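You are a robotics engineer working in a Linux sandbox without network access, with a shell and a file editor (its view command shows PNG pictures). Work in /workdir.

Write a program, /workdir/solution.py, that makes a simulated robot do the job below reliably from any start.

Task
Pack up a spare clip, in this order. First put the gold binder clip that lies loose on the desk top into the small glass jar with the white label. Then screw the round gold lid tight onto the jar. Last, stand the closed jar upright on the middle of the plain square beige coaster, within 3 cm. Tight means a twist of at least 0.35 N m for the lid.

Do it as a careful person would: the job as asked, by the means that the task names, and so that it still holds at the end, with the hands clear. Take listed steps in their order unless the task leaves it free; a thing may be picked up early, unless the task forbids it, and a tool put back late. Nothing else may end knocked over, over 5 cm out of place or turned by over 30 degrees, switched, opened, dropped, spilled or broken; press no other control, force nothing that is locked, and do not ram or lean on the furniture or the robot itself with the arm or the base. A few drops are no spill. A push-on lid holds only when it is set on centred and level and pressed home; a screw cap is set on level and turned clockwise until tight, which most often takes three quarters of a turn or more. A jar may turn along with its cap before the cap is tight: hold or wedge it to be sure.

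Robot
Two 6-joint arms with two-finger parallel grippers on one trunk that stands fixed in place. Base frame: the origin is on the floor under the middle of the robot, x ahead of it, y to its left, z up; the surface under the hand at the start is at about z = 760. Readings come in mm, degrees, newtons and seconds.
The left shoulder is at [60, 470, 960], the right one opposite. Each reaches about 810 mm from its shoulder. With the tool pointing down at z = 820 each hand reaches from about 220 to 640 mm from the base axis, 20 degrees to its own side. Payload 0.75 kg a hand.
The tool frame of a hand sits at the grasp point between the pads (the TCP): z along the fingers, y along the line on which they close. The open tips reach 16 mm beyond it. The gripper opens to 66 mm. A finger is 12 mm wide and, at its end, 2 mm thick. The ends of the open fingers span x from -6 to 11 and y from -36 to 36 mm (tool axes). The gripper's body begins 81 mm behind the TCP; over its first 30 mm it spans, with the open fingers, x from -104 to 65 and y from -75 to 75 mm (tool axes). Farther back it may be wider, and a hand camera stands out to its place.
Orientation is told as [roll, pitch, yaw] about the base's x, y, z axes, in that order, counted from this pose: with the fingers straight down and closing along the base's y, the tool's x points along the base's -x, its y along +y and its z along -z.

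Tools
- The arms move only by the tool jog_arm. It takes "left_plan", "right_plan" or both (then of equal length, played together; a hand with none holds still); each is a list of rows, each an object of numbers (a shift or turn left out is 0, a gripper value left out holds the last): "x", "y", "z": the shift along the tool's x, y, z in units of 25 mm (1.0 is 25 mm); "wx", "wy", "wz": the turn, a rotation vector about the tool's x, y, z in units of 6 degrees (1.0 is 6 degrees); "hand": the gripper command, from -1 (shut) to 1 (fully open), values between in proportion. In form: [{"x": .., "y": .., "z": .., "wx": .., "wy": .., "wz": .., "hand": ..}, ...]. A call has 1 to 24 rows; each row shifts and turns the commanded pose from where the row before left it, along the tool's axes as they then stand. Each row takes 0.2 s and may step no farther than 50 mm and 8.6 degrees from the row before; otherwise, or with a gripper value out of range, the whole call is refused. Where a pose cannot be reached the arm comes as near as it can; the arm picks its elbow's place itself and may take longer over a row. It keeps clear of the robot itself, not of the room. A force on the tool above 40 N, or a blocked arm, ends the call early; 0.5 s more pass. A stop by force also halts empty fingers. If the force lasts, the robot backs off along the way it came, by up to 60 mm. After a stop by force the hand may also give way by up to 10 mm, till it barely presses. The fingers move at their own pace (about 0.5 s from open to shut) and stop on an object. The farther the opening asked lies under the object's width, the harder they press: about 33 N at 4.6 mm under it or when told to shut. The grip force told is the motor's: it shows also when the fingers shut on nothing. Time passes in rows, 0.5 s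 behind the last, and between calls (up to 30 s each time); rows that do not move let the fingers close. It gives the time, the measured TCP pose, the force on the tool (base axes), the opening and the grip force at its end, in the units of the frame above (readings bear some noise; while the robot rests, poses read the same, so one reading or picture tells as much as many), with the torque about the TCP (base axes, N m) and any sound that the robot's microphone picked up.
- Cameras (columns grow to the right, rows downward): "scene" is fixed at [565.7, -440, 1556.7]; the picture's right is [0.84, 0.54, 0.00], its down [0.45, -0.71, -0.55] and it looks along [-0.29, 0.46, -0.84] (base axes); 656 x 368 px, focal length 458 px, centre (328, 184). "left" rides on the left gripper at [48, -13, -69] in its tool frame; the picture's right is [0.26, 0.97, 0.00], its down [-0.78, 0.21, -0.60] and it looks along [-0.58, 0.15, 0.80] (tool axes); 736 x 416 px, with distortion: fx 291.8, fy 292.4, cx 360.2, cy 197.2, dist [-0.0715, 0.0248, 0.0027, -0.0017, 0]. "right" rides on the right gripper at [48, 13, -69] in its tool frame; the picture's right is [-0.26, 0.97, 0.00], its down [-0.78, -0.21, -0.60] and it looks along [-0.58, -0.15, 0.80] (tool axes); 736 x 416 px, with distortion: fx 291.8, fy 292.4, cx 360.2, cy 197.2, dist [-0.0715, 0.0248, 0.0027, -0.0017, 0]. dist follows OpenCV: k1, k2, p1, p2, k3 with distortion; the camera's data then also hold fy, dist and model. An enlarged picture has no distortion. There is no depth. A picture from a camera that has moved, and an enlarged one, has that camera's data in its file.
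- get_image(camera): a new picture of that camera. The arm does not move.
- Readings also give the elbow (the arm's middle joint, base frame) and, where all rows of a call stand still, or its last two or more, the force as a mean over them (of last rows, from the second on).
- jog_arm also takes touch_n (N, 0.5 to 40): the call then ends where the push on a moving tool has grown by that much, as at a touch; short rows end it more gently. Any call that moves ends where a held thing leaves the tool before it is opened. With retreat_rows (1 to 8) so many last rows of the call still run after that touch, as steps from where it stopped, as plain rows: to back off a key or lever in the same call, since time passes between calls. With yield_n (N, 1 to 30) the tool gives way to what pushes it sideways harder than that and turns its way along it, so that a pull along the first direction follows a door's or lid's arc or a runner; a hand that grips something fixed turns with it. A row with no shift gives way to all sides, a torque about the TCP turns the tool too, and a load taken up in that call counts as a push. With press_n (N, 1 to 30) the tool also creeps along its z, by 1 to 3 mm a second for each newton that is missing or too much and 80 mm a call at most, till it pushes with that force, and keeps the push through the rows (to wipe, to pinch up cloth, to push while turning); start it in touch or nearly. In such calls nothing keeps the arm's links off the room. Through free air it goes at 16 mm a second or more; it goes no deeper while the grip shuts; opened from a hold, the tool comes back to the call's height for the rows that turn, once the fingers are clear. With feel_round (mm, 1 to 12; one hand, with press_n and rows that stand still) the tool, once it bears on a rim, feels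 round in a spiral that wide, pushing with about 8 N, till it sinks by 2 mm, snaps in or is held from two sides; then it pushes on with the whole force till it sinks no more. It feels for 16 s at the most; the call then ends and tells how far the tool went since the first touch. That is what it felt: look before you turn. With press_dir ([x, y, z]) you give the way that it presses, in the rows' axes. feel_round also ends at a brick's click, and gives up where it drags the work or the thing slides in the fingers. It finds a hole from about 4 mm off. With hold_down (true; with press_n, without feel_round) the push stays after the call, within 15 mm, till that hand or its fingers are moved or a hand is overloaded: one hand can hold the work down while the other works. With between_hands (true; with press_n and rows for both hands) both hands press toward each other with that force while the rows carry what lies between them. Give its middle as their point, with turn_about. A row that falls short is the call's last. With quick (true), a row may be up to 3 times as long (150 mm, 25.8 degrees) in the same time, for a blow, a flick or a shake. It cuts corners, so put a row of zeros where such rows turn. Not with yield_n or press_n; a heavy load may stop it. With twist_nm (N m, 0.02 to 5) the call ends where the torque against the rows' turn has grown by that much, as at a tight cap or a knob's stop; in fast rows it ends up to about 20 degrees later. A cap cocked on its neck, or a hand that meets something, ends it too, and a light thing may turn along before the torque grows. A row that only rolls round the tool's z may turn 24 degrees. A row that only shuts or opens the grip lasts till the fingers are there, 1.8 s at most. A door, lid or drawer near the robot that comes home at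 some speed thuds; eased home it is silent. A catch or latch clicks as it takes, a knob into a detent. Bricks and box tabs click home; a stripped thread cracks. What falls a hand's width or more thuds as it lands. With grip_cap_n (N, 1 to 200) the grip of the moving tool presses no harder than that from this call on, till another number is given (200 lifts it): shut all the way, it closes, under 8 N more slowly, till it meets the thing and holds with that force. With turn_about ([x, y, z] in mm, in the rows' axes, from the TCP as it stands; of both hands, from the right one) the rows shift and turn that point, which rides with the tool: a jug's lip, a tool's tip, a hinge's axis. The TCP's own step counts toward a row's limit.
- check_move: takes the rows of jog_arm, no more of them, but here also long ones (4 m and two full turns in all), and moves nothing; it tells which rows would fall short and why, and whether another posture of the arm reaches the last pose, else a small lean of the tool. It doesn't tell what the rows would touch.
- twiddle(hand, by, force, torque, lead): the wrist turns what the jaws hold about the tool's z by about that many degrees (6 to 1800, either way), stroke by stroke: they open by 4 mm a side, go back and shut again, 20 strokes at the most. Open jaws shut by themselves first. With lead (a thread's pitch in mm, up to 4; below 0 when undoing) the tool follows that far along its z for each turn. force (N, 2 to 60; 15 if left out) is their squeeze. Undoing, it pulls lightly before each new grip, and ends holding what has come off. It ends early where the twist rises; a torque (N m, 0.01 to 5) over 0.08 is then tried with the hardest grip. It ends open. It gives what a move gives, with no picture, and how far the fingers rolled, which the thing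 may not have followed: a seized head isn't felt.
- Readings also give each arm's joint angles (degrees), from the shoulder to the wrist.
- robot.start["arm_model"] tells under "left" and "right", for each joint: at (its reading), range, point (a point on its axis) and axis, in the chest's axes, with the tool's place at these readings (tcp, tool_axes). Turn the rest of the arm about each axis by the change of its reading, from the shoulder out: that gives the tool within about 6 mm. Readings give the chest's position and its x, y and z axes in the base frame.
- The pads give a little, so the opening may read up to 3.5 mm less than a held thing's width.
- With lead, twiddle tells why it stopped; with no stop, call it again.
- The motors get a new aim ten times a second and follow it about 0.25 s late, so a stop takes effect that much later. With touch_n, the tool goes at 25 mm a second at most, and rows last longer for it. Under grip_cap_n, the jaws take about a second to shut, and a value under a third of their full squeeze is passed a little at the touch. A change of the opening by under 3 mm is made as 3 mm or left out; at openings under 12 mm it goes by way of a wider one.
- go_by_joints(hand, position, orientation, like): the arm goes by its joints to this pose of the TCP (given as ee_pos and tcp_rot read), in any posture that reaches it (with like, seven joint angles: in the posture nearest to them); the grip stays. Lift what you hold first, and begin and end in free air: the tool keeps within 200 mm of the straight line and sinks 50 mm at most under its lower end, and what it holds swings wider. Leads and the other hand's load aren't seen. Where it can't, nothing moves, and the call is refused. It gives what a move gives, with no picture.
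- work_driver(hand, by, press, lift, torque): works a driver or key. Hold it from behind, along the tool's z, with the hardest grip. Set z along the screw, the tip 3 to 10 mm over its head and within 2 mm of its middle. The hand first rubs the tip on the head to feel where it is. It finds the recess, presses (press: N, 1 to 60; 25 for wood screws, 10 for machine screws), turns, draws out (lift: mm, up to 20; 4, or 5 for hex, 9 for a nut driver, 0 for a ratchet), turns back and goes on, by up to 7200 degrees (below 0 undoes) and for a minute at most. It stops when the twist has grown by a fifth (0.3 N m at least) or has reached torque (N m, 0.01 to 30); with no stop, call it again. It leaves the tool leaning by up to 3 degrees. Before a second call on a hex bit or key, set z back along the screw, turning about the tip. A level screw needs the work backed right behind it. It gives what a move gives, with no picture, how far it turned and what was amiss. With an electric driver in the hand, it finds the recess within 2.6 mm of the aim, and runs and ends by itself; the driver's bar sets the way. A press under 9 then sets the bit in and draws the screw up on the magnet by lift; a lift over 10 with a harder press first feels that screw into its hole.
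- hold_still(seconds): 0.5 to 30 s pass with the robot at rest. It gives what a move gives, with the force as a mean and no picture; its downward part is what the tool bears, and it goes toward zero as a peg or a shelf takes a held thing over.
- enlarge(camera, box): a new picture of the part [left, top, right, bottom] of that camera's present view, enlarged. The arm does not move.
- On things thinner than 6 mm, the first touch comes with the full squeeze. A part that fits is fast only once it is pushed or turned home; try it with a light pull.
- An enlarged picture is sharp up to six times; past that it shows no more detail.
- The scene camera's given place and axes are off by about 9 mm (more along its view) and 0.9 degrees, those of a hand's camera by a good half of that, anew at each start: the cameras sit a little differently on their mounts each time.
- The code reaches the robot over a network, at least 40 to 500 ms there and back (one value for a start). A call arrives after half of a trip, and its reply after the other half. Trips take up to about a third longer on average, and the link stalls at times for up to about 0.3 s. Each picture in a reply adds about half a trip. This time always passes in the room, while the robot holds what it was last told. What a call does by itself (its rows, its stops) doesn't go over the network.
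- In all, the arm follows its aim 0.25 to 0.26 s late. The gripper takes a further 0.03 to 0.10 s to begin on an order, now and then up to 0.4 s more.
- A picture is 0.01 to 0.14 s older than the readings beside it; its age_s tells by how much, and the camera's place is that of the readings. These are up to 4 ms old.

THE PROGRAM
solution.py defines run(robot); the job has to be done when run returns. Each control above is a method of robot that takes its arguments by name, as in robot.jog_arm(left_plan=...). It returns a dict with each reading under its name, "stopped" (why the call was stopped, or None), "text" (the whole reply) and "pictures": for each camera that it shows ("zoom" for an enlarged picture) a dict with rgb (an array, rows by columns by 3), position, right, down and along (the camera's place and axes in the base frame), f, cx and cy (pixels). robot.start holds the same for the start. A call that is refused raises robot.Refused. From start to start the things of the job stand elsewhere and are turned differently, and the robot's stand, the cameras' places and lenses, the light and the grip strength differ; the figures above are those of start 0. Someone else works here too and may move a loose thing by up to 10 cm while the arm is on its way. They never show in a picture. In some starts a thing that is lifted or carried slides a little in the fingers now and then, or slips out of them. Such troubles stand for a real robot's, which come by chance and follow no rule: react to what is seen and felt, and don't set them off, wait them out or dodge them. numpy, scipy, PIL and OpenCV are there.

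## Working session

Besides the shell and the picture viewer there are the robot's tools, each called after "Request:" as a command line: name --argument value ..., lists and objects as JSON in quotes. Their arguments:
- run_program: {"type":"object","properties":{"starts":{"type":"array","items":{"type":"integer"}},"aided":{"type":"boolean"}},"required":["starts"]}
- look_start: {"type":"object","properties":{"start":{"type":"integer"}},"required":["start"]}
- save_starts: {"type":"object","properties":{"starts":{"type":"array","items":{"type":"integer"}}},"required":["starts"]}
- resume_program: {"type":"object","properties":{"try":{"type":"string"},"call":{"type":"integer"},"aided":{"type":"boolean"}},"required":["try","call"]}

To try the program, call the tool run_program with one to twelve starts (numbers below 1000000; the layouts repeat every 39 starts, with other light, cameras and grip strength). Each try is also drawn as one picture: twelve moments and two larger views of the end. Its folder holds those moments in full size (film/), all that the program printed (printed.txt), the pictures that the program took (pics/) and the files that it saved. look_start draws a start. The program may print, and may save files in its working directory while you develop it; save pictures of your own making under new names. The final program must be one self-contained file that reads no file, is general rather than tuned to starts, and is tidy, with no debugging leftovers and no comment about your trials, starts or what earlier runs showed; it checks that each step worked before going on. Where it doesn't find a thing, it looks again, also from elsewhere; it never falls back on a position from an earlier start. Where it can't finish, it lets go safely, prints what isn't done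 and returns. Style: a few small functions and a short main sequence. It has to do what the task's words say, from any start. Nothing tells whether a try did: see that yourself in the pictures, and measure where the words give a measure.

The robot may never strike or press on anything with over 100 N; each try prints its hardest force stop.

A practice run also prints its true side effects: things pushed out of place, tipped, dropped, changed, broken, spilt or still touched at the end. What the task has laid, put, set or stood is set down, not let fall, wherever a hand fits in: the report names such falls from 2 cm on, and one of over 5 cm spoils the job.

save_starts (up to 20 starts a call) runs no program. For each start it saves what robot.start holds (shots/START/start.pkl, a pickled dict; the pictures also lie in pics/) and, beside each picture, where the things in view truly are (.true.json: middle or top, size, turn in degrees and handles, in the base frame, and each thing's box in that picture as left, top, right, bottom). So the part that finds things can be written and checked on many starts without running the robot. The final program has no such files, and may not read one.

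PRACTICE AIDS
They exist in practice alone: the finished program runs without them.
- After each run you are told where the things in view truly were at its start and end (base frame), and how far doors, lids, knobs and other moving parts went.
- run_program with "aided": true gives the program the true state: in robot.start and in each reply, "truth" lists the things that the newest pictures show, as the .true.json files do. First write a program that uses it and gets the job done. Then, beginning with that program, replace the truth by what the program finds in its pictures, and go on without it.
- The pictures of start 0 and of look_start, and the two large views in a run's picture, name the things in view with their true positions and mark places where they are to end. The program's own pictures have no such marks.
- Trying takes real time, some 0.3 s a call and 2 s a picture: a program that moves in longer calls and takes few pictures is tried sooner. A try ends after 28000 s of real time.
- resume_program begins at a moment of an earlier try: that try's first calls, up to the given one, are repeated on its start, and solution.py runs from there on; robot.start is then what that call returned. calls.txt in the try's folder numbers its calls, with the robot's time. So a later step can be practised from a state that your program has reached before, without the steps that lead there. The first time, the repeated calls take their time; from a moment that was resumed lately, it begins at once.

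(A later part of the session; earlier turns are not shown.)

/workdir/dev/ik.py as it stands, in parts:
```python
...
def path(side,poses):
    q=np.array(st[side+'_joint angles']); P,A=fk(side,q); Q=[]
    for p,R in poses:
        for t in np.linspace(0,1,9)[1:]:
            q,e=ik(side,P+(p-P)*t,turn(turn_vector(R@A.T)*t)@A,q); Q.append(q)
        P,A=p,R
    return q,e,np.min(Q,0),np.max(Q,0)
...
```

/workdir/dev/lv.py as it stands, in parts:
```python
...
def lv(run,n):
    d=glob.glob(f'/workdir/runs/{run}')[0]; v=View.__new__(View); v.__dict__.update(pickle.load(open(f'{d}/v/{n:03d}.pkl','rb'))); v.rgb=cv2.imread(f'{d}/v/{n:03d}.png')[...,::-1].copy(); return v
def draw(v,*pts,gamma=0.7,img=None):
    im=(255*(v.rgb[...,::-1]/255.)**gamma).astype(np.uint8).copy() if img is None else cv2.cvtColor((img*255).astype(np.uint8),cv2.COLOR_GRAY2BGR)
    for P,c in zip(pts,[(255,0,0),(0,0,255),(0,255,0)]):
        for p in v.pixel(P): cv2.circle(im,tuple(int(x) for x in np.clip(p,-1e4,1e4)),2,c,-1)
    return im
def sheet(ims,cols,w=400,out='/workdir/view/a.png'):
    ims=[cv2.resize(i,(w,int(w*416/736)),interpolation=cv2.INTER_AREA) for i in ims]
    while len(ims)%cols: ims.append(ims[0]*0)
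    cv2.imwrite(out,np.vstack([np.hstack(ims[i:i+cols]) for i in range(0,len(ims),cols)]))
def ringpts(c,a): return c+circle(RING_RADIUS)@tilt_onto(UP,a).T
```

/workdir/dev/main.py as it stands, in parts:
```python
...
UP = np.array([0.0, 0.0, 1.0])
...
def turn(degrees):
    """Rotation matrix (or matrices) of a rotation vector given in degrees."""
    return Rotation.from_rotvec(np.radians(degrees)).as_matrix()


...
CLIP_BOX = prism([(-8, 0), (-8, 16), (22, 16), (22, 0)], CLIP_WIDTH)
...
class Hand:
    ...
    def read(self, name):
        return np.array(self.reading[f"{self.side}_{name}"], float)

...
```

```bash
cd /workdir && cat dev/harness.py dev/solution_harness.py dev/lv.py dev/ed.py dev/sm.py dev/tr.sh dev/seg.sh
```

```text
"""Runs dev/main.py with logging."""
import sys, time, pickle, functools, traceback, numpy as np
sys.path.insert(0,'/workdir/dev')
import main as M
np.set_printoptions(suppress=True,linewidth=250,precision=1)
F=None; depth=0; N=[0]; TR={}; PIC=[0]
def fmt(x):
    if isinstance(x,M.Thing): return x.name
    if isinstance(x,M.Hand): return x.side[0].upper()
    if isinstance(x,M.View): return f'v{getattr(x,"n","")}'
    if isinstance(x,M.Desk): return ''
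    if isinstance(x,np.ndarray):
        if x.shape==(3,3): return 'R'+str(M.turn_vector(x if x[2,2]>0.5 else x@M.TOOL_DOWN))
        if x.shape==(3,) and abs(np.linalg.norm(x)-1)<1e-3: return 'n'+str(np.degrees(x[:2]))
        return str(x) if x.size<7 else '..'
    if isinstance(x,(float,np.floating)): return f'{x:.2f}'
    if isinstance(x,(tuple,list)): return '('+' '.join(map(fmt,x))+')'
    if isinstance(x,dict): return '{'+' '.join(f'{fmt(a)}:{fmt(b)}' for a,b in x.items())+'}'
    return str(x)
def note(*a): print(' '*depth+' '.join(map(fmt,a)),file=F,flush=True)
def wrap(owner,name,enter=False,args=True):
    f=getattr(owner,name)
    @functools.wraps(f)
    def g(*a,**k):
        global depth
        if enter: note('>',name,*a); depth+=1
        try: r=f(*a,**k)
        except M.Trouble as t:
            if not getattr(t,'told',0): note('!!! TROUBLE',name,t); t.told=1
            raise
        finally:
            if enter: depth-=1
        if not enter: note(name,*([x for x in a if isinstance(x,(M.View,M.Thing,M.Hand))] if args else []),'->',r)
        elif r is not None: note('<',name,r)
        if name=='calibrate': note('mount',a[0].mount_error)
        if name=='survey':
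            for t,l in a[0].leads.items(): note('leads',t,l)
        if name=='measure_ring': note('lean',a[0].lean)
        return r
    setattr(owner,name,g)
class Proxy:
    def __init__(s,robot): s._r=robot; s.start=robot.start; s.Refused=robot.Refused
    def __getattr__(s,name):
        def call(**k):
            r=getattr(s._r,name)(**k); N[0]+=1
            if 'time' in r:
                h='left' if 'left_plan' in k or k.get('hand')=='left' else 'right'; rows=k.get(h+'_plan',[])
                o={a:b for a,b in k.items() if not a.endswith('plan')}
                if rows and 'hand' in rows[0]: o['hand']=rows[0]['hand']
                for x in('position','orientation','like','press_dir'): o.pop(x,None)
                extra=[l.replace('; the commanded pose is now the measured one','').replace(' hand)',')')[:110] for l in r['text'].split('\n') if not l.startswith(('left','right','chest','time','stopped:'))]
                note(f'#{N[0]}',r['time'],h[0],len(rows),o or '',*[np.array(r[h+x]) for x in('_ee_pos','_tcp_rot','_contact_force')],str(r[h+'_torque']),'w',str(r[h+'_width']),str(r[h+'_finger_force']),*extra)
            for t in r.get('truth') or []:
                if t['name'] in('binder clip','clip jar','lid','chipboard blank'):
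                    v=(t['centre'],t['yaw'],t['tilt'])
                    if TR.get(t['name'])!=v: TR[t['name']]=v; note('TRUE',t['name'],str([int(x) for x in v[0]]),int(v[1]),v[2])
            return r
        return call
def install():
    look=M.Hand.look
    def look2(s,*a):
        v=look(s,*a); v.n=N[0]
        import cv2, os; os.makedirs('v',exist_ok=True); cv2.imwrite(f'v/{v.n:03d}.png',v.rgb[...,::-1]); pickle.dump({k:x for k,x in v.__dict__.items() if k!='rgb'}|{'args':a},open(f'v/{v.n:03d}.pkl','wb'))
        return v
    M.Hand.look=look2
    for n in 'scan fit_ring fit_solid fit_clip twist'.split(): wrap(M,n)
    skip='pose_error lsq_linear run attempt require unit turn turn_vector tilt_onto heading level fingers_down apart at_height circle prism ramp blur band gold_pattern square_pattern climb ring_scores gold_cover tip_corners clear_height clip_grasp on_end scan fit_ring fit_solid fit_clip twist namedtuple least_squares'.split()
    for n,f in list(vars(M).items()):
        if type(f).__name__=='function' and n not in skip and f.__module__=='main': wrap(M,n,True)
    for n in 'calibrate take release put_back'.split(): wrap(M.Hand,n,True)
    for n in 'survey locate'.split(): wrap(M.Desk,n,True)
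def run(robot):
    global F
    F=open('trace.txt','w'); install(); t=time.time()
    import shutil; shutil.copy('/workdir/dev/main.py','main_copy.py')
    try: M.run(Proxy(robot))
    except Exception: note(traceback.format_exc()); raise
    note('real',time.time()-t)
import sys; sys.path.insert(0,'/workdir/dev')
from harness import run
import sys; sys.path.insert(0,'/workdir/dev')
import pickle, glob
from main import *
np.set_printoptions(suppress=True,linewidth=200,precision=1)
def lv(run,n):
    d=glob.glob(f'/workdir/runs/{run}')[0]; v=View.__new__(View); v.__dict__.update(pickle.load(open(f'{d}/v/{n:03d}.pkl','rb'))); v.rgb=cv2.imread(f'{d}/v/{n:03d}.png')[...,::-1].copy(); return v
def draw(v,*pts,gamma=0.7,img=None):
    im=(255*(v.rgb[...,::-1]/255.)**gamma).astype(np.uint8).copy() if img is None else cv2.cvtColor((img*255).astype(np.uint8),cv2.COLOR_GRAY2BGR)
    for P,c in zip(pts,[(255,0,0),(0,0,255),(0,255,0)]):
        for p in v.pixel(P): cv2.circle(im,tuple(int(x) for x in np.clip(p,-1e4,1e4)),2,c,-1)
    return im
def sheet(ims,cols,w=400,out='/workdir/view/a.png'):
    ims=[cv2.resize(i,(w,int(w*416/736)),interpolation=cv2.INTER_AREA) for i in ims]
    while len(ims)%cols: ims.append(ims[0]*0)
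    cv2.imwrite(out,np.vstack([np.hstack(ims[i:i+cols]) for i in range(0,len(ims),cols)]))
def ringpts(c,a): return c+circle(RING_RADIUS)@tilt_onto(UP,a).T
import re,sys
P='/workdir/dev/main.py'
class Ed:
    def __init__(s): s.t=open(P).read()
    def rep(s,a,b):
        assert s.t.count(a)==1,(s.t.count(a),a); s.t=s.t.replace(a,b)
    def fn(s,name,new):
        """replace a function or method (up to the next def/class/section at the same or lower indent)"""
        m=re.search(r'^( *)def '+name+r'\(',s.t,re.M); assert m,name
        ind=len(m.group(1)); e=re.compile(r'\n+(?=^ {0,%d}\S)'%ind,re.M).search(s.t,s.t.index(':\n',m.start()))
        end=e.start() if e else len(s.t.rstrip('\n'))
        if new.strip(): s.t=s.t[:m.start()]+new.strip('\n')+s.t[end:]
        else: s.t=s.t[:m.start()]+s.t[e.end():]
    def save(s): compile(s.t,P,'exec'); open(P,'w').write(s.t)
"""short summary of runs: troubles, retries, key values"""
import sys,glob,re
for pat in sys.argv[1:]:
  for d in sorted(glob.glob(f'/workdir/runs/{pat}')):
    L=open(d+'/trace.txt').read().split('\n'); out=[]
    sq=lambda l: re.sub(r'\s+',' ',l).replace('[ ','[').strip()
    print('==',d.split('/')[-1],L[-2] if len(L)>1 else '')
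    for i,l in enumerate(L):
        if 'TROUBLE' in l or 'Error' in l: print('  ',i+1,sq(l)[12:130],'<<',sq(L[i-1])[:120])
    T=[sq(l) for l in L]
    print('   twists',' '.join(t.split()[-1] for t in T if t.startswith('twist'))[:200],'| feel',[re.search(r'touch: (\[.*?\])',t).group(1) for t in T if 'first touch:' in t],'| carries',sum(t.startswith('> carry_jar') for t in T))
#!/bin/bash
# usage: tr.sh run [from-pattern] [lines] [c]   (c: with calls)
f=$(ls -d /workdir/runs/$1)/trace.txt
if [ -n "$4" ]; then cat $f; else grep -v '^ *#' $f; fi | grep -v '^ *scan' | grep -Ev '^ *(> (measure_ring|sight_held|release|put_back|locate)|< (measure_ring|sight_held))' | awk -v p="${2:-.}" '$0~p{f=1} f' | sed -E 's/([^ ]) +/\1 /g; s/\[ /[/g; s/\. /. /g' | cut -c1-190 | head -${3:-100}
#!/bin/bash
# usage: seg.sh RUNGLOB from to [grep -v pattern]
sed -n "$2,$3p" $(ls -d /workdir/runs/$1)/trace.txt | grep -Ev "${4:-^ *scan}" | grep -Ev '^ *(> (measure_ring|sight_held|release|put_back|locate)|< (measure_ring))' | sed -E 's/([^ ]) +/\1 /g; s/\[ /[/g; s/^ +//' | cut -c1-${5:-170}
```

```bash
cd /workdir && dev/tr.sh '025_start10' 'pick_clip' 70 c | cut -c1-170
```

```text
 > pick_clip L
  > sight_clip L
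    #78 141.40 l 6 [353.6 -12.4 963.4] [19. 68.4 94.8] [-1.6 0.7 -9.3] [0.03, -0.1, 0.34] w 65.9 0.2
    #79 143.80 l 0 {hand:left} [327.5 87.4 935.6] [-5.6 7.1 -54.5] [0.9 0.8 -8.5] [-0.26, -0.13, 0.09] w 65.9 0.0
    #80 145.30 l 4 [345.6 121.4 958. ] [0.8 1.1 -51. ] [13.2 -17.4 1.9] [0.19, 0.34, -0.01] w 65.9 0.0
   < locate [376.3 81. 768. ]
   #82 147.20 l 5 [371.3 90.1 917.2] [1.5 1.6 -50.6] [-13.1 16.7 -2.2] [0.01, 0.06, -0.03] w 65.9 0.0
   #83 148.50 l 3 [372.8 86.6 902.9] [1.3 1.4 -50.8] [2.1 -3.1 5.7] [0.32, 0.12, 0.03] w 65.9 0.1
   fit_solid v84 -> ([369.6 78.7 770.4] R[0. 0. -75.] 0.76)
   fit_solid v84 -> ([369.4 79.3 771.6] R[0. 0. 103.3] 0.74)
   fit_solid v84 -> ([369.4 79.2 771.4] R[0. 0. 103.4] 0.74)
   fit_solid v84 -> ([369.3 79.3 771.4] R[0. 0. 105.] 0.73)
   fit_solid v84 -> ([369.6 78.7 770.1] R[0. 0. -75.3] 0.76)
   fit_solid v84 -> ([369.6 78.7 770.1] R[0. 0. -75.3] 0.76)
   fit_clip v84 -> ([369.3 79.3 771.4] R[0. 0. 105.] 0.73)
  < sight_clip ([369.3 79.3 771.4] R[0. 0. 105.])
  #85 152.30 l 1 {hand:0.39} [372.5 86.9 901.7] [1.2 1.6 -50.8] [0.7 1.3 3.6] [0.03, 0.13, -0.02] w 46.1 0.0
  #86 154.50 l 8 [357.7 123.3 917.3] [0.3 -17.9 -75.1] [13.6 -13.6 -1.7] [0.24, 0.26, -0.04] w 46.1 0.2
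  #87 155.80 l 3 [358.4 122.9 900.7] [0.6 -18.1 -75.3] [0.8 -2.4 5.9] [0.28, 0.2, -0.07] w 46.1 0.1
  #88 157.20 l 4 [360.4 108.9 852.3] [-0.1 -17.6 -74.9] [-10.2 11.6 2.9] [0.27, 0.2, -0.11] w 46.1 0.0
  #89 158.50 l 3 [362.3 103.9 856.4] [0.4 -18.1 -75.6] [-9.9 12.6 0.7] [-0.23, -0.15, 0.05] w 46.1 0.1
  fit_solid v90 -> ([363.4 75.9 761.1] R[0. 0. 106.4] 0.81)
  #91 160.60 l 4 [358. 90.4 809.4] [0.3 -17.7 -73.7] [-8.2 11.2 4.4] [0.15, 0.34, -0.05] w 46.1 0.1
  fit_solid v92 -> ([364.4 72.3 756.9] R[0. 0. 106.9] 0.87)
  > take L [363.8 74.3 762.6] R[-12.8 -17.2 -72.3] (21.00 28.00)
   #93 162.70 l 4 [361.4 80.7 790.9] [0.7 -17.9 -73.2] [-9. 12.5 5.1] [0.15, 0.29, -0.04] w 46.1 0.1
   #94 164.20 l 4 [363.6 76.3 778. ] [0.3 -17.9 -73.1] [-9. 9.8 5. ] [0.22, 0.19, -0.1] w 46.1 0.1
   #95 165.80 l 1 {hand:-1.00} [364.7 74.8 777.9] [0.5 -18.3 -73.1] [-5.1 6.4 5.2] [0.17, 0.2, 0.02] w 24.1 21.8
   TRUE binder clip [366, 73, 768] -165 1
  #96 167.40 l 5 [362.9 76.1 792. ] [0. -17.6 -73.2] [-1.7 1.5 -11.1] [-0.26, -0.17, 0.1] w 24.1 22.3
  TRUE binder clip [364, 74, 782] -165 0
   fit_solid v97 -> ([364.8 71. 770.6] R[0.9 -0.2 106.9] 0.82)
 < pick_clip ([2. -0.2 22.1] R[31.8 0. 177.2])
 > bring_to_mouth L [348.1 -29.4 834.7] .. .. ([2. -0.2 22.1] R[31.8 0. 177.2]) R[-46.2 58.5 66.4] (8 -4) tipped
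  #98 170.10 l 7 [363.4 76.3 917.1] [0. -17.6 -73.2] [0.2 1.7 -10.2] [-0.27, -0.12, 0.02] w 24.1 22.0
  TRUE binder clip [362, 72, 908] -166 1
  #99 171.60 l 0 {hand:left} [321.5 83. 953.6] [1. 2.4 -56.3] [-10.4 17.5 -3.9] [-0.26, -0.09, -0.02] w 24.1 22.1
  TRUE binder clip [314, 81, 941] -150 20
  #100 177.20 l 24 [346.1 1. 938.3] [-9.3 61.8 46.4] [18.1 -15.4 -5.8] [0.09, 0.06, -0.32] w 24.1 21.8
  TRUE binder clip [345, -12, 941] -32 83
  #101 179.00 l 6 [354.2 -16.6 940.8] [23.1 67.4 98.7] [16.6 -13.1 -6.3] [-0.01, 0.04, -0.36] w 24.1 21.8
  TRUE binder clip [360, -27, 943] -9 90
  #102 180.50 l 4 [353.2 -18.1 895.8] [19.5 70.1 95.4] [3. -2.2 5. ] [0.26, -0.19, 0.15] w 24.1 22.0
  TRUE binder clip [360, -28, 896] -9 91
  #103 181.70 l 3 [351. -16.6 892.2] [19.9 70.1 95.9] [3.9 -2.4 5.2] [0.25, -0.15, 0.11] w 24.1 21.6
  TRUE binder clip [358, -26, 892] -9 91
   fit_solid v104 -> ([346.3 -38.7 885.9] R[78.5 62.5 -79.1] 0.91)
  TRUE binder clip [357, -26, 892] -9 91
  fit_ring v105 -> ([348.2 -29.5 834.7] n[0. 0.] 0.68)
  #106 184.60 l 5 [349. -15.4 870.1] [18.9 69.8 94.4] [-6.6 3.3 5.9] [0.3, -0.18, 0.16] w 24.1 22.0
  TRUE binder clip [355, -25, 870] -9 91
  #107 185.80 l 3 [349.8 -14.6 870.1] [19.3 69.8 94.7] [-11.3 7.3 4.5] [0.14, -0.11, 0.33] w 24.1 22.2
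  TRUE binder clip [356, -24, 870] -9 91
  #108 187.10 l 3 [351.5 -14.3 871.3] [20. 70.1 95.7] [-12. 9.5 5.1] [0.28, -0.21, 0.16] w 24.1 21.9
  TRUE binder clip [358, -24, 871] -9 91
  #109 188.50 l 4 [353.5 -16.5 863.8] [19.3 70.6 95. ] [-11.8 11. 7.3] [0.27, -0.2, 0.21] w 24.1 22.3
  TRUE binder clip [360, -26, 863] -9 91
  #110 189.80 l 3 [353.6 -16.6 863.7] [18.7 70.7 94.4] [-2.1 2. 6.8] [0.15, -0.07, -0.03] w 24.1 21.7
  #111 191.00 l 3 [354. -16.7 863.6] [18. 70.8 93.8] [4.1 -1.1 6.3] [-0.16, 0.07, -0.29] w 24.1 21.3
  TRUE binder clip [361, -26, 863] -9 91
  #112 192.30 l 3 [353.9 -16.7 863.6] [18.7 70.8 94.5] [11.5 -7.7 7.2] [-0.13, -0.1, -0.24] w 24.1 21.6
  TRUE binder clip [360, -26, 863] -9 91
  #113 193.50 l 3 [353.4 -16.3 863.6] [19.2 70.8 95.2] [12.4 -10.6 6.4] [-0.34, 0.04, -0.13] w 24.1 22.0
 < bring_to_mouth ([348.2 -29.5 834.7] [1.2 0.2 23.7])
 #114 194.60 l 1 {hand:0.18} [350.4 -13.1 856.5] [20.7 69.3 96.4] [5.4 -3.5 7. ] [-0.07, 0.09, -0.23] w 39.2 0.1
 TRUE binder clip [356, -26, 856] -16 86
 #115 196.20 l 5 [349.1 -13.3 885. ] [20.6 68.5 96.2] [10.3 -8.4 -10.4] [-0.25, 0.12, -0.17] w 39.2 0.1
 TRUE binder clip [354, -25, 852] -15 87
 #116 197.30 l 1 {hand:1.00} [349. -13.3 885.2] [20.6 68.5 96.2] [10.5 -8.9 -8.8] [0.19, -0.25, 0.16] w 65.9 0.0
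 > clip_shows_in_jar L [348.2 -29.5 834.7] 76.66
```

```bash
cd /workdir && ls runs | tail -40; nproc; free -g
```

```text
007_start7
008_start22
009_start23
010_start23
011_start23
012_start1
012_start2
012_start3
013_start23
014_start23
015_start23
016_start23
017_start0
018_start23
019_start23
019_start7
020_start0
020_start23
021_start0
021_start23
022_start0
022_start1
022_start2
022_start4
022_start5
022_start6
023_start5
024_start5
025_start10
025_start11
025_start12
025_start13
025_start2
025_start5
025_start8
025_start9
026_start12
026_start9
027_start12
027_start9
2
               total        used        free      shared  buff/cache   available
Mem:               3           0           3           0           0           3
Swap:              0           0           0
```

```bash
cd /workdir && grep -n 'TRUE clip jar' runs/025_start10/trace.txt | head; cat > dev/t5.py <<'EOF'
from lv import *
ims=[]
for n in (104,105):
    v=lv('025_start10',n)
    ims.append(draw(v,ringpts(np.array([348.2,-29.5,834.7]),UP),np.array([346.3,-38.7,885.9])+CLIP_BOX@turn([78.5,62.5,-79.1]).T))
sheet(ims,2,700)
EOF
python dev/t5.py; dev/tr.sh '025_start10' 'put_clip_in_jar' 60 | tail -32 | cut -c1-170
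```

```text
5:  TRUE clip jar [533, -41, 804] -158 0
117:   TRUE clip jar [532, -42, 821] -158 1
119:   TRUE clip jar [358, -25, 836] -159 1
121:   TRUE clip jar [352, -25, 828] -158 0
123:   TRUE clip jar [354, -24, 815] -159 0
125:   TRUE clip jar [355, -27, 809] -159 1
127:   TRUE clip jar [355, -26, 804] -159 1
130:    TRUE clip jar [355, -26, 804] -159 0
   < sight_ring [529.9 -40.3 831.8]
   > take R [529.9 -40.3 835.8] R[8.5 -18.8 48.1] (38 50)
   TRUE clip jar [532, -42, 821] -158 1
   TRUE clip jar [358, -25, 836] -159 1
   TRUE clip jar [352, -25, 828] -158 0
   TRUE clip jar [354, -24, 815] -159 0
   TRUE clip jar [355, -27, 809] -159 1
   TRUE clip jar [355, -26, 804] -159 1
    TRUE clip jar [355, -26, 804] -159 0
 > sight_jar L
  < locate [362. -6. 833.5]
  > sight_ring L [362. -6. 833.5] R[-1.5 -2.7 -57.6]
    fit_ring v66 -> ([360.9 -12.6 831.4] n[1. -1.6] 0.65)
   lean R[-1.6 -1. 0. ]
    fit_ring v68 -> ([361.1 -16.5 833. ] n[-0.8 -0.5] 0.70)
   lean R[-2.1 -0.2 0. ]
  < sight_ring [360.4 -17. 833.1]
 < sight_jar [360.4 -17. 833.1]
 > sight_ring L [360.4 -17. 833.1] R[-46.4 58.7 66.3] tipped
   fit_ring v74 -> ([339.4 -31.2 837.4] n[6. 0.2] 0.82)
  lean R[-1.9 -6.2 -0.1]
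   fit_ring v77 -> ([347.7 -31. 835.3] n[0.4 1.8] 0.87)
  lean R[-0.1 -6.6 -0.2]
 < sight_ring [348.1 -29.4 834.7]
 > pick_clip L
  > sight_clip L
   < locate [376.3 81. 768. ]
   fit_solid v84 -> ([369.6 78.7 770.4] R[0. 0. -75.] 0.76)
   fit_solid v84 -> ([369.4 79.3 771.6] R[0. 0. 103.3] 0.74)
   fit_solid v84 -> ([369.4 79.2 771.4] R[0. 0. 103.4] 0.74)
   fit_solid v84 -> ([369.3 79.3 771.4] R[0. 0. 105.] 0.73)
   fit_solid v84 -> ([369.6 78.7 770.1] R[0. 0. -75.3] 0.76)
```

View /workdir/view/a.png

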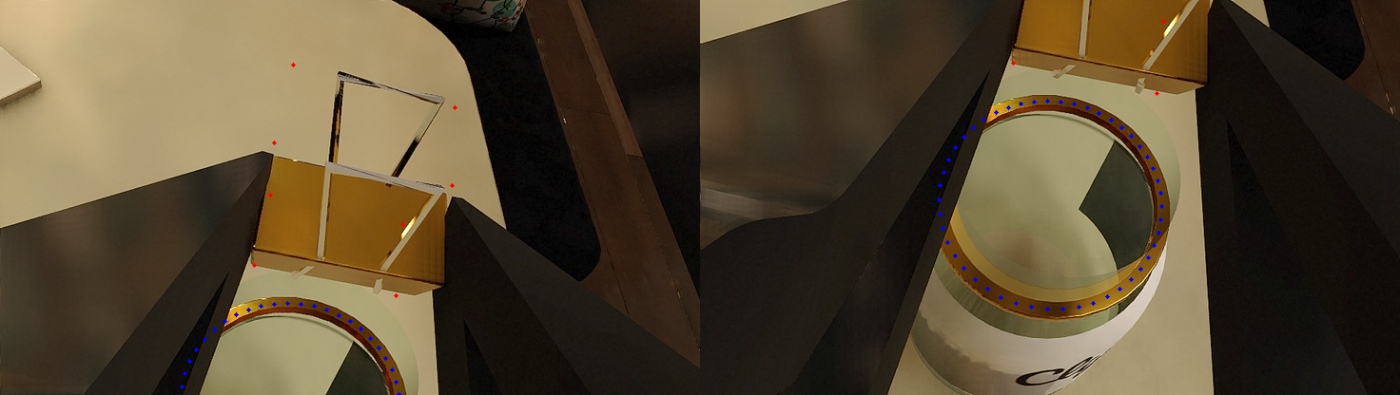

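```bash
cd /workdir && cat > dev/t6.py <<'EOF'
import sys,glob,re,numpy as np
np.set_printoptions(suppress=True,linewidth=200,precision=1)
sys.path.insert(0,'/workdir/dev')
from main import *
num=lambda s:[float(x) for x in re.findall(r'-?\d+\.?\d*',s)]
for pat in sys.argv[1:]:
  for d in sorted(glob.glob(f'/workdir/runs/{pat}')):
    L=open(d+'/trace.txt').read().split('\n'); on=0; jar=clip=None; rows=[]
    for l in L:
        if 'TRUE clip jar' in l: jar=np.array(num(l)[:3])
        if 'TRUE binder' in l: clip=np.array(num(l)[:3])
        if '> bring_to_mouth' in l and 'tipped' in l: on=1; rows=[]; print(d[-11:], 'handles' if abs(num(l.split('R')[-2])[2])<90 else 'jaw', end=' ')
        if on and '#' in l: z=num(l.split('[')[1])[2]
        if on and 'fit_ring' in l: print('look',clip-jar,num(l.split('[')[1])[2],num(l)[-1],end=' ')
        if on and '< bring_to' in l: on=0; print('end z',z,clip-jar,clip[2])
EOF
python dev/t6.py '022*' '025*'
```

```text
/022_start0 jaw look [ 0. -2. 90.] 843.2 0.76 end z 868.7 [-3.  2. 56.] 860.0
/022_start1 jaw look [ 1.  2. 88.] 828.5 0.78 end z 854.6 [-2.  0. 56.] 860.0
/022_start4 jaw look [ 2. -1. 88.] 836.5 0.79 end z 861.7 [-2.  0. 55.] 859.0
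/022_start6 jaw look [ 0. -2. 89.] 833.7 0.7 end z 859.4 [-1. -2. 57.] 861.0
025_start10 jaw look [ 2.  0. 88.] 834.7 0.68 end z 863.6 [ 5.  0. 59.] 863.0
025_start11 handles look [-1.  1. 84.] 835.5 0.63 end z 869.3 [ 0.  2. 55.] 859.0
025_start12 jaw look [ 0. -3. 89.] 837.4 0.7 end z 862.4 [ 2.  2. 54.] 858.0
025_start13 jaw look [ 1.  0. 91.] 837.6 0.84 end z 861.9 [-1.  0. 55.] 859.0
/025_start2 jaw look [ 1. -3. 88.] 829.3 0.62 end z 856.3 [ 2.  2. 55.] 859.0
/025_start5 handles look [ 2. -2. 87.] 839.0 0.68 end z 872.0 [ 1.  1. 57.] 861.0
/025_start8 jaw look [ 2.  0. 90.] 830.4 0.63 end z 854.3 [-1.  1. 54.] 858.0
/025_start9 jaw look [ 2.  2. 88.] 832.7 0.68 end z 856.3 [ 0. -1. 53.] 857.0
```

```bash
cd /workdir && cat dev/t4.py; python dev/t4.py '022*' '025*' 2>&1 | tail -30; dev/tr.sh '025_start12' 'hold_jar' 22 c
```

```text
import re,glob,sys
import ik as K
from ik import *
np.set_printoptions(precision=1)
A=lambda s: np.array(s.replace(',',' ').split(),float)
for d in sorted(glob.glob('/workdir/runs/02[125]*')):
    s=int(d.split('start')[-1]); K.st=st=pickle.load(open(f'/workdir/shots/{s%39}/start.pkl','rb'))
    class Rob: start=st
    H={x:Hand(Rob,x) for x in('left','right')}; post='down'; M=[]; last=None; jar=None
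    for l in open(d+'/trace.txt'):
        m=re.match(r' *#(\d+) \S+ ([lr]) (\d+) (.*?)\[(.*?)\] \[(.*?)\]',l)
        if m: last=m
        if 'TRUE clip jar' in l: jar=A(re.search(r'\[(.*?)\]',l).group(1))+[0,0,29.5]
        if '> sight_ring' in l: post='tipped' if 'tipped' in l else 'down'; n=0
        if '> hold_jar' in l: post='side'; n=0
        if '< measure_ring' in l: ring=A(re.search(r'\[(.*?)\]',l).group(1)); n+=1
        if re.match(' *lean',l) and n==(3 if post=='side' else 2):
            side={'l':'left','r':'right'}[last.group(2)]; p=A(last.group(5)); R=Rotation.from_euler('xyz',A(last.group(6)),degrees=True).as_matrix()@TOOL_DOWN
            q0=np.array(st[side+'_joint angles'])
            if post=='side': q0=np.array([60,-10,0,120,0,-40,0.])
            q,e=ik(side,p,R,q0); h=H[side]; h.reading={side+'_ee_pos':p,side+'_tcp_rot':A(last.group(6)),side+'_joint angles':q}
            M.append((post,side,ring,A(re.search(r'\[(.*?)\]',l).group(1)),h.jacobian(),jar))
    for a,b in zip(M,M[1:]):
        if b[0]!='down' and a[0]=='down':
            de=np.linalg.solve(a[4][3:5,3:5],np.radians(a[3][:2])); pred=-(b[4][:3,3:5]-a[4][:3,3:5])@de
            print(d[-7:],b[0],b[1][0],'d5,d6',np.degrees(de),'down err',a[2]-a[5],'shift',b[2]-a[2],'pred',pred,'res',b[2]-a[2]-pred,'lean',b[3][:2],np.degrees(b[4][3:5,3:5]@de))
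start23 tipped l d5,d6 [1.1 3.1] down err [-3.6 -5.8 -0.5] shift [-8.8 -8.2 -1.2] pred [-5.2 12.1  8.6] res [ -3.6 -20.3  -9.8] lean [-0.3 -0.4] [-0.7  2.9]
start23 side r d5,d6 [-2.3  1.1] down err [-2.2 -3.  -1.2] shift [15.1 -8.  -1. ] pred [10.7 -9.9  2.9] res [ 4.4  1.9 -3.9] lean [-0.4  2.5] [-1.4 -0.2]
_start0 tipped l d5,d6 [ 3.8 -0.1] down err [-0.3 -0.4 -3.4] shift [ -8.6 -19.9  13. ] pred [ -7.8 -14.5   8.5] res [-0.8 -5.4  4.5] lean [3.6 4. ] [-1.   2.9]
_start0 side r d5,d6 [-1.6 -2.9] down err [  5.9 -15.5  -1.2] shift [  5.7  11.1 -15.9] pred [ 12.5   0.8 -10. ] res [-6.8 10.3 -5.9] lean [ 2.4 -1.7] [ 2.2 -2. ]
_start0 side r d5,d6 [4.5 2.8] down err [ 1.9  2.1 -3.3] shift [  6.5 -16.8  -5.6] pred [-27.   11.2   6.4] res [ 33.5 -28.  -12. ] lean [-1.6 -3. ] [-1.7  2.6]
_start1 tipped l d5,d6 [-1.8  4.6] down err [-6.  -3.8  9.8] shift [ -8.7   0.9 -15.1] pred [-4.  29.3 -4.4] res [ -4.7 -28.4 -10.7] lean [ 3.2 -2.9] [-0.8  1.1]
_start1 side r d5,d6 [ 4.5 -0.4] down err [ 1.7 -3.2 -5.1] shift [-20.3  17.4  -5.3] pred [-24.1  14.7  -1.8] res [ 3.8  2.7 -3.5] lean [1.3 2.1] [1.1 1.3]
_start4 tipped l d5,d6 [0.6 1.8] down err [-1.6  1.4  0.3] shift [-1.3 -7.2  2.7] pred [-6.9 -2.9 -2.7] res [ 5.6 -4.3  5.4] lean [1.9 0.1] [ 0.3 -0.8]
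_start4 side r d5,d6 [-2.9  1. ] down err [ 0.8 -5.7  1.4] shift [13.5 -4.  -4.9] pred [ 13.9 -11.5   2.5] res [-0.4  7.5 -7.4] lean [-1.6  0.6] [-1.4 -0.4]
_start5 tipped l d5,d6 [-3.5  1.7] down err [-2.2  2.7  0.2] shift [ 5.1 15.3 -7.6] pred [ 6.7 23.3 -2. ] res [-1.6 -8.  -5.6] lean [ 2.9 -2. ] [ 0.4 -0.5]
_start5 tipped l d5,d6 [-3.6  1.8] down err [-2.3  2.9  0.6] shift [ 5.3 14.8 -8.3] pred [ 6.6 24.1 -2.1] res [-1.3 -9.3 -6.2] lean [ 3. -2.] [ 0.4 -0.5]
_start6 tipped r d5,d6 [0.  1.2] down err [-3.3  2.2  0.7] shift [-1.7  2.2 -0.5] pred [-1.7 -6.3  2.2] res [-0.   8.5 -2.7] lean [2.  0.8] [0.3 0.8]
_start6 side r d5,d6 [0.4 1. ] down err [-4.5  3.1  1. ] shift [-0.3 -0.9  0.2] pred [-3.3 -1.3  2.8] res [ 3.   0.4 -2.6] lean [0.9 3.4] [-0.8  0.6]
start10 tipped l d5,d6 [ 1.  -1.9] down err [ 5.4  9.  -0.4] shift [-12.3 -12.4   1.6] pred [-6.1 -6.1  1.8] res [-6.2 -6.3 -0.2] lean [-0.1 -6.6] [ 0.4 -0.3]
start11 tipped l d5,d6 [-0.1  0.7] down err [-1.7  2.2  0.4] shift [ 3.5 -1.5  1.7] pred [ 0.6  2.5 -1.3] res [ 2.9 -4.   3. ] lean [ 1.1 -0.2] [-0.4  0.1]
start11 side r d5,d6 [2.5 1.7] down err [-1.2 -0.1 -3. ] shift [-14.    8.4   0.4] pred [-15.3   3.3   4.7] res [ 1.3  5.1 -4.3] lean [-0.3  2.6] [-1.1  1.6]
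start12 tipped l d5,d6 [ 1.6 -1.5] down err [-0.9  8.3 -3.1] shift [ 3.6 -5.9  7.1] pred [-8.8 -5.4 -0.1] res [12.4 -0.5  7.2] lean [3.5 3.2] [-0.1  0.2]
start13 tipped r d5,d6 [-0.6 -0.2] down err [ 0.6 -6.2 -1.2] shift [-0.4  5.5  5.5] pred [2.3 0.4 1.7] res [-2.7  5.1  3.8] lean [-1.8  1.5] [-0.4 -0.4]
start13 side r d5,d6 [-0.5 -0.1] down err [ 0.8 -6.2 -1. ] shift [ 2.   4.9 -6.5] pred [ 3.  -1.5 -0.3] res [-1.   6.4 -6.2] lean [2.  2.2] [-0.  -0.2]
_start2 tipped l d5,d6 [1.1 0.1] down err [-1.   1.3 -1.9] shift [-1.  -2.1 -2.2] pred [-4.2 -0.1 -3. ] res [ 3.2 -2.   0.8] lean [-0.6 -2.5] [-0.7  0.6]
_start2 side r d5,d6 [-1.3  3. ] down err [-3.1  1.1  1.2] shift [ 2.7 -5.1  3.1] pred [  2.8 -11.2   8.3] res [-0.1  6.1 -5.2] lean [-1.6  2.4] [-2.8  1.1]
_start5 tipped l d5,d6 [-3.6  2.4] down err [-1.4  3.1  0. ] shift [21.1  2.7  5.3] pred [18.6 10.9 -0.4] res [ 2.5 -8.2  5.7] lean [ 1.2 -4.3] [ 0.1 -0.5]
_start5 side r d5,d6 [-0.6  3.1] down err [-4.2  2.9 -0.1] shift [ 3.8 -8.1  3.4] pred [-1.4 -9.2  8. ] res [ 5.2  1.1 -4.6] lean [-1.2  3.4] [-2.8  1.4]
_start8 tipped l d5,d6 [ 4.  -2.6] down err [ 4.6  5.8 -0.6] shift [-20.6 -15.1  -2.2] pred [-20.2 -13.5  -3.6] res [-0.4 -1.6  1.4] lean [-0.  1.] [-0.4  0.6]
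_start8 side r d5,d6 [ 3.  -1.1] down err [ 1.8 -1.2 -5. ] shift [-17.3  17.8  -5.1] pred [-13.4  12.1  -3.1] res [-3.9  5.7 -2. ] lean [1.1 0.2] [1.5 0.6]
_start9 tipped l d5,d6 [-3.7 -1.6] down err [ 3.  13.9  0.5] shift [20.8 17.  -1.9] pred [  7.7   3.3 -10.1] res [13.1 13.7  8.2] lean [-0.2 -2.2] [ 1.9 -3.5]
_start9 side r d5,d6 [-0.4  2.8] down err [-3.6  3.8  1.7] shift [-5.1 -1.9  4.5] pred [-1.6 -8.   7.8] res [-3.5  6.1 -3.3] lean [-3.1  0.1] [-2.5  1.2]
 > hold_jar R [352.1 41.5 838.5]
  #150 257.30 r 4 [345.5 24.3 912.9] [8.7 -8.6 58.9] [-0.3 -1.2 -8.2] [0.33, -0.18, -0.02] w 66.0 0.0
  #151 258.70 r 0 {hand:right} [295.3 -60.9 939.8] [7.8 1.4 59.9] [10.5 17.9 -0.6] [0.29, -0.23, -0.08] w 66.0 0.0
  #152 262.00 r 0 {hand:right} [294.8 -62.2 943.9] [27.1 -73.7 33.8] [8.2 11.3 -7.6] [-0.35, 0.22, -0.04] w 66.0 0.0
  #153 263.30 r 3 [300.2 -47.9 943. ] [32.1 -75.3 29.2] [-5. -10.3 5.6] [-0.34, 0.14, 0.05] w 66.0 0.1
  #154 264.80 r 4 [302.3 -44.3 896.6] [31.5 -75.4 29.9] [-3.8 -8.8 8. ] [-0.38, 0.21, 0.03] w 66.0 0.0
  #155 266.70 r 6 [311.1 -31.2 842.9] [32.5 -75.7 28.9] [-5.5 -7.4 9.1] [-0.34, 0.22, -0.1] w 66.0 0.1
   fit_ring v156 -> ([364.4 42. 798.2] n[1.8 -0. ] 0.17)
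   !!! TROUBLE measure_ring the jar is not where it was
> clear_hands <class '__main__.Refused'>
   #157 268.80 l 1 {hand:1.00} [261. 340.9 994.6] [1.2 -1.4 -0.2] [5.4 -3. -1.6] [-0.07, -0.04, -0.02] w 66.0 0.0
  #158 269.80 l 1 {hand:1.00} [261. 340.9 994.7] [1.2 -1.4 -0.2] [4.4 -3. -0.4] [-0.1, -0.07, -0.01] w 66.0 0.0
   #159 270.70 r 1 {hand:1.00} [311.7 -30.6 843.3] [32.8 -75.8 28.6] [-5.6 -4.5 7.1] [-0.26, 0.16, -0.08] w 66.0 0.1
   #160 272.60 r 6 [287.8 -75. 859.3] [33.8 -76.5 27.4] [5. 9.5 -11.6] [-0.34, 0.21, -0.08] w 66.0 0.0
  #161 273.50 r 1 {hand:1.00} [287.7 -75.2 859.4] [33.8 -76.5 27.4] [3.4 9.4 -12.9] [-0.32, 0.23, -0.09] w 66.0 0.2
  #162 275.40 r 6 [264.8 -119.9 875.5] [33.9 -77.1 27. ] [5.7 7.8 -13.3] [-0.41, 0.16, 0.0] w 66.0 0.0
 #163 277.10 r 5 [260.2 -120.8 951.9] [35.5 -77.7 25.5] [2.6 7.3 -12.7] [0.35, -0.17, -0.09] w 66.0 0.0
 #164 280.70 r 0 {hand:right} [360.7 -112.3 953.4] [7.5 1.5 49.9] [-14.1 -13.4 -3.5] [0.19, -0.28, -0.04] w 66.0 0.0
 #165 284.00 r 13 [263.7 -337.2 982.6] [5. 6.1 0.6] [11.1 6.9 1.8] [0.03, -0.33, 0.01] w 66.0 0.1
> close_jar 
  #166 286.60 r 9 [368.9 -235.1 951.3] [7.4 2.9 37.5] [-12.4 -8.8 -3.5] [0.14, -0.35, -0.06] w 66.0 0.1
 < locate [432.5 -215.1 764. ]
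```

```bash
cd /workdir && cat runs/025_start12/printed.txt; grep -n 'clear_hands' runs/025_start12/trace.txt; grep -n -A12 'clear_hands' runs/025_start12/trace.txt | sed -n 14,80p | sed -E 's/([^ ]) +/\1 /g; s/\[ /[/g' | cut -c1-130
```

```text
Retreating: the jar is not where it was
Retreating: the jar is not where it was
Retreating: the jar is not where it was
While retreating: it found no way there; nothing moved
Retreating: the jar is not where it was
Retreating: the jar is not where it was
While retreating: it found no way there; nothing moved
Not done: close jar, stand jar on coaster
331:> clear_hands  <class '__main__.Refused'>
395:> clear_hands  <class '__main__.Refused'>
459:> clear_hands  <class '__main__.Refused'>
523:> clear_hands  <class '__main__.Refused'>
590:> clear_hands  <class '__main__.Refused'>
604:> clear_hands  <class '__main__.Refused'>
--
395:> clear_hands <class '__main__.Refused'>
396- > put_back L
397- > release L
398- #189 325.60 l 1 {hand:1.00} [259.1 339.8 992.5] [0.7 -1.8 0.3] [4.2 -3.9 -1.3] [-0.05, -0.06, 0.01] w 66.0 0.0
399- > release L
400- #190 326.50 l 1 {hand:1.00} [259. 340. 992.8] [0.7 -1.8 0.3] [4.4 -3.1 -0.6] [-0.07, -0.06, -0.02] w 66.0 0.1
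401- > put_back R
402- > release R
403- #191 327.40 r 1 {hand:1.00} [311.9 -29.9 840.7] [30.5 -75.6 30.5] [-3.7 -5.2 7.6] [-0.24, 0.2, -0.06] w 66.0 0.1
404- #192 329.30 r 6 [288. -72.7 852.4] [29.5 -75.9 31.8] [4.9 10.5 -12.9] [-0.37, 0.21, -0.06] w 66.0 0.1
405- > release R
406- #193 330.20 r 1 {hand:1.00} [288. -73.1 852.6] [29.6 -75.9 31.7] [3.8 8.3 -12.5] [-0.33, 0.13, -0.08] w 66.0 0.1
407- #194 332.20 r 6 [266.2 -119.4 870.3] [28.5 -76.8 32.3] [9.1 10.7 -13.5] [-0.22, -0.03, 0.19] w 66.0 0.1
--
459:> clear_hands <class '__main__.Refused'>
460- > put_back L
461- > release L
462- #221 382.50 l 1 {hand:1.00} [259.5 340.1 992.3] [0.7 -1.8 -0.1] [4.5 -3.4 -0.6] [-0.07, -0.01, -0.03] w 66.0 0.1
463- > release L
464- #222 383.40 l 1 {hand:1.00} [259.4 340.1 992.3] [0.7 -1.8 -0.1] [4.6 -3.2 -2.1] [-0.06, -0.01, -0.02] w 66.0 0.1
465- > put_back R
466- > release R
467- #223 384.40 r 1 {hand:1.00} [311.1 -29.2 843.8] [32.6 -75.9 28.7] [-2.7 -5.4 7.7] [-0.3, 0.16, 0.09] w 66.0 0.0
468- #224 386.30 r 6 [287. -73.5 859. ] [33.8 -76.6 27. ] [6.7 8. -12.9] [-0.33, 0.24, 0.08] w 66.0 0.2
469- > release R
470- #225 387.20 r 1 {hand:1.00} [286.9 -73.6 859.1] [33.8 -76.6 27. ] [5.9 7.4 -11.9] [-0.33, 0.2, 0.04] w 66.0 0.0
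471- #226 389.10 r 6 [266.6 -119.5 874.3] [31. -78.4 29. ] [12.4 13.2 -14.2] [-0.06, -0.3, 0.36] w 66.0 0.1
--
523:> clear_hands <class '__main__.Refused'>
524- > put_back L
525- > release L
526- #253 437.80 l 1 {hand:1.00} [262.3 339.8 992.1] [0.8 -1.5 0.1] [4.3 -3.8 -1.6] [-0.08, -0.02, 0.0] w 66.0 0.1
527- > release L
528- #254 438.70 l 1 {hand:1.00} [262.3 339.8 992.2] [0.8 -1.5 0.1] [3.8 -3.2 -1. ] [-0.05, -0.05, -0.03] w 66.0 0.1
529- > put_back R
530- > release R
531- #255 439.60 r 1 {hand:1.00} [309.7 -30.5 843.8] [34.2 -75.8 26.8] [-3.2 -4. 7.7] [-0.28, 0.15, -0.02] w 66.0 0.0
532- #256 441.60 r 6 [285.7 -72. 858.2] [35.9 -76.1 25.1] [4.1 8.6 -11.6] [-0.33, 0.21, -0.08] w 66.0 0.0
533- > release R
534- #257 442.50 r 1 {hand:1.00} [285.6 -72.2 858.3] [35.9 -76.1 25.1] [3.6 9.6 -12.7] [-0.3, 0.23, -0.08] w 66.0 0.0
535- #258 444.40 r 6 [267.5 -119.7 875.1] [33.9 -78. 26. ] [15.5 14.9 -15.8] [0.06, -0.39, 0.41] w 66.0 0.0
--
590:> clear_hands <class '__main__.Refused'>
591- > put_back L
592- > release L
593- #288 498.10 l 1 {hand:1.00} [262.7 338.2 992.4] [0.7 -1.4 0.2] [4.7 -3.2 -1.5] [-0.01, -0.04, -0.05] w 66.0 0.0
594- > release L
595- #289 499.10 l 1 {hand:1.00} [262.7 338.2 992.4] [0.7 -1.4 0.2] [4.5 -3.4 -0.7] [-0.01, -0.06, -0.02] w 66.0 0.0
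596- > put_back R
597- > release R
598- #290 500.00 r 1 {hand:1.00} [309.3 -33. 841.5] [32.8 -75.9 28.5] [0.1 2.8 3. ] [0.21, -0.11, -0.04] w 66.0 0.1
599- #291 501.90 r 6 [286. -79.2 854.3] [33.7 -75.8 27.7] [4.4 8.7 -12.8] [-0.37, 0.22, -0.05] w 66.0 0.0
600- > release R
601- #292 502.80 r 1 {hand:1.00} [285.9 -79.5 854.3] [33.7 -75.8 27.7] [3.4 8.3 -12.4] [-0.35, 0.19, -0.06] w 66.0 0.1
602- #293 504.80 r 6 [266.3 -125.1 870.4] [31.8 -77.6 28.4] [15.2 13.3 -14.9] [0.06, -0.3, 0.41] w 66.0 0.2
--
604:> clear_hands <class '__main__.Refused'>
605- > put_back L
606- > release L
607- #295 507.80 l 1 {hand:1.00} [262.6 338.3 992.8] [0.7 -1.5 0.2] [2.9 -2.3 -0.9] [-0.02, -0.02, -0.03] w 66.0 0.0
608- > release L
609- #296 508.80 l 1 {hand:1.00} [262.6 338.4 992.8] [0.7 -1.5 0.2] [3.2 -2.5 -0.7] [0.0, -0.03, -0.02] w 66.0 0.1
610- > put_back R
611- > release R
612- #297 509.70 r 1 {hand:1.00} [260.2 -127.9 945.8] [33.6 -76.3 27.4] [3.5 3.7 -11.2] [0.22, -0.16, -0.07] w 66.0 0.1
613- > release R
```

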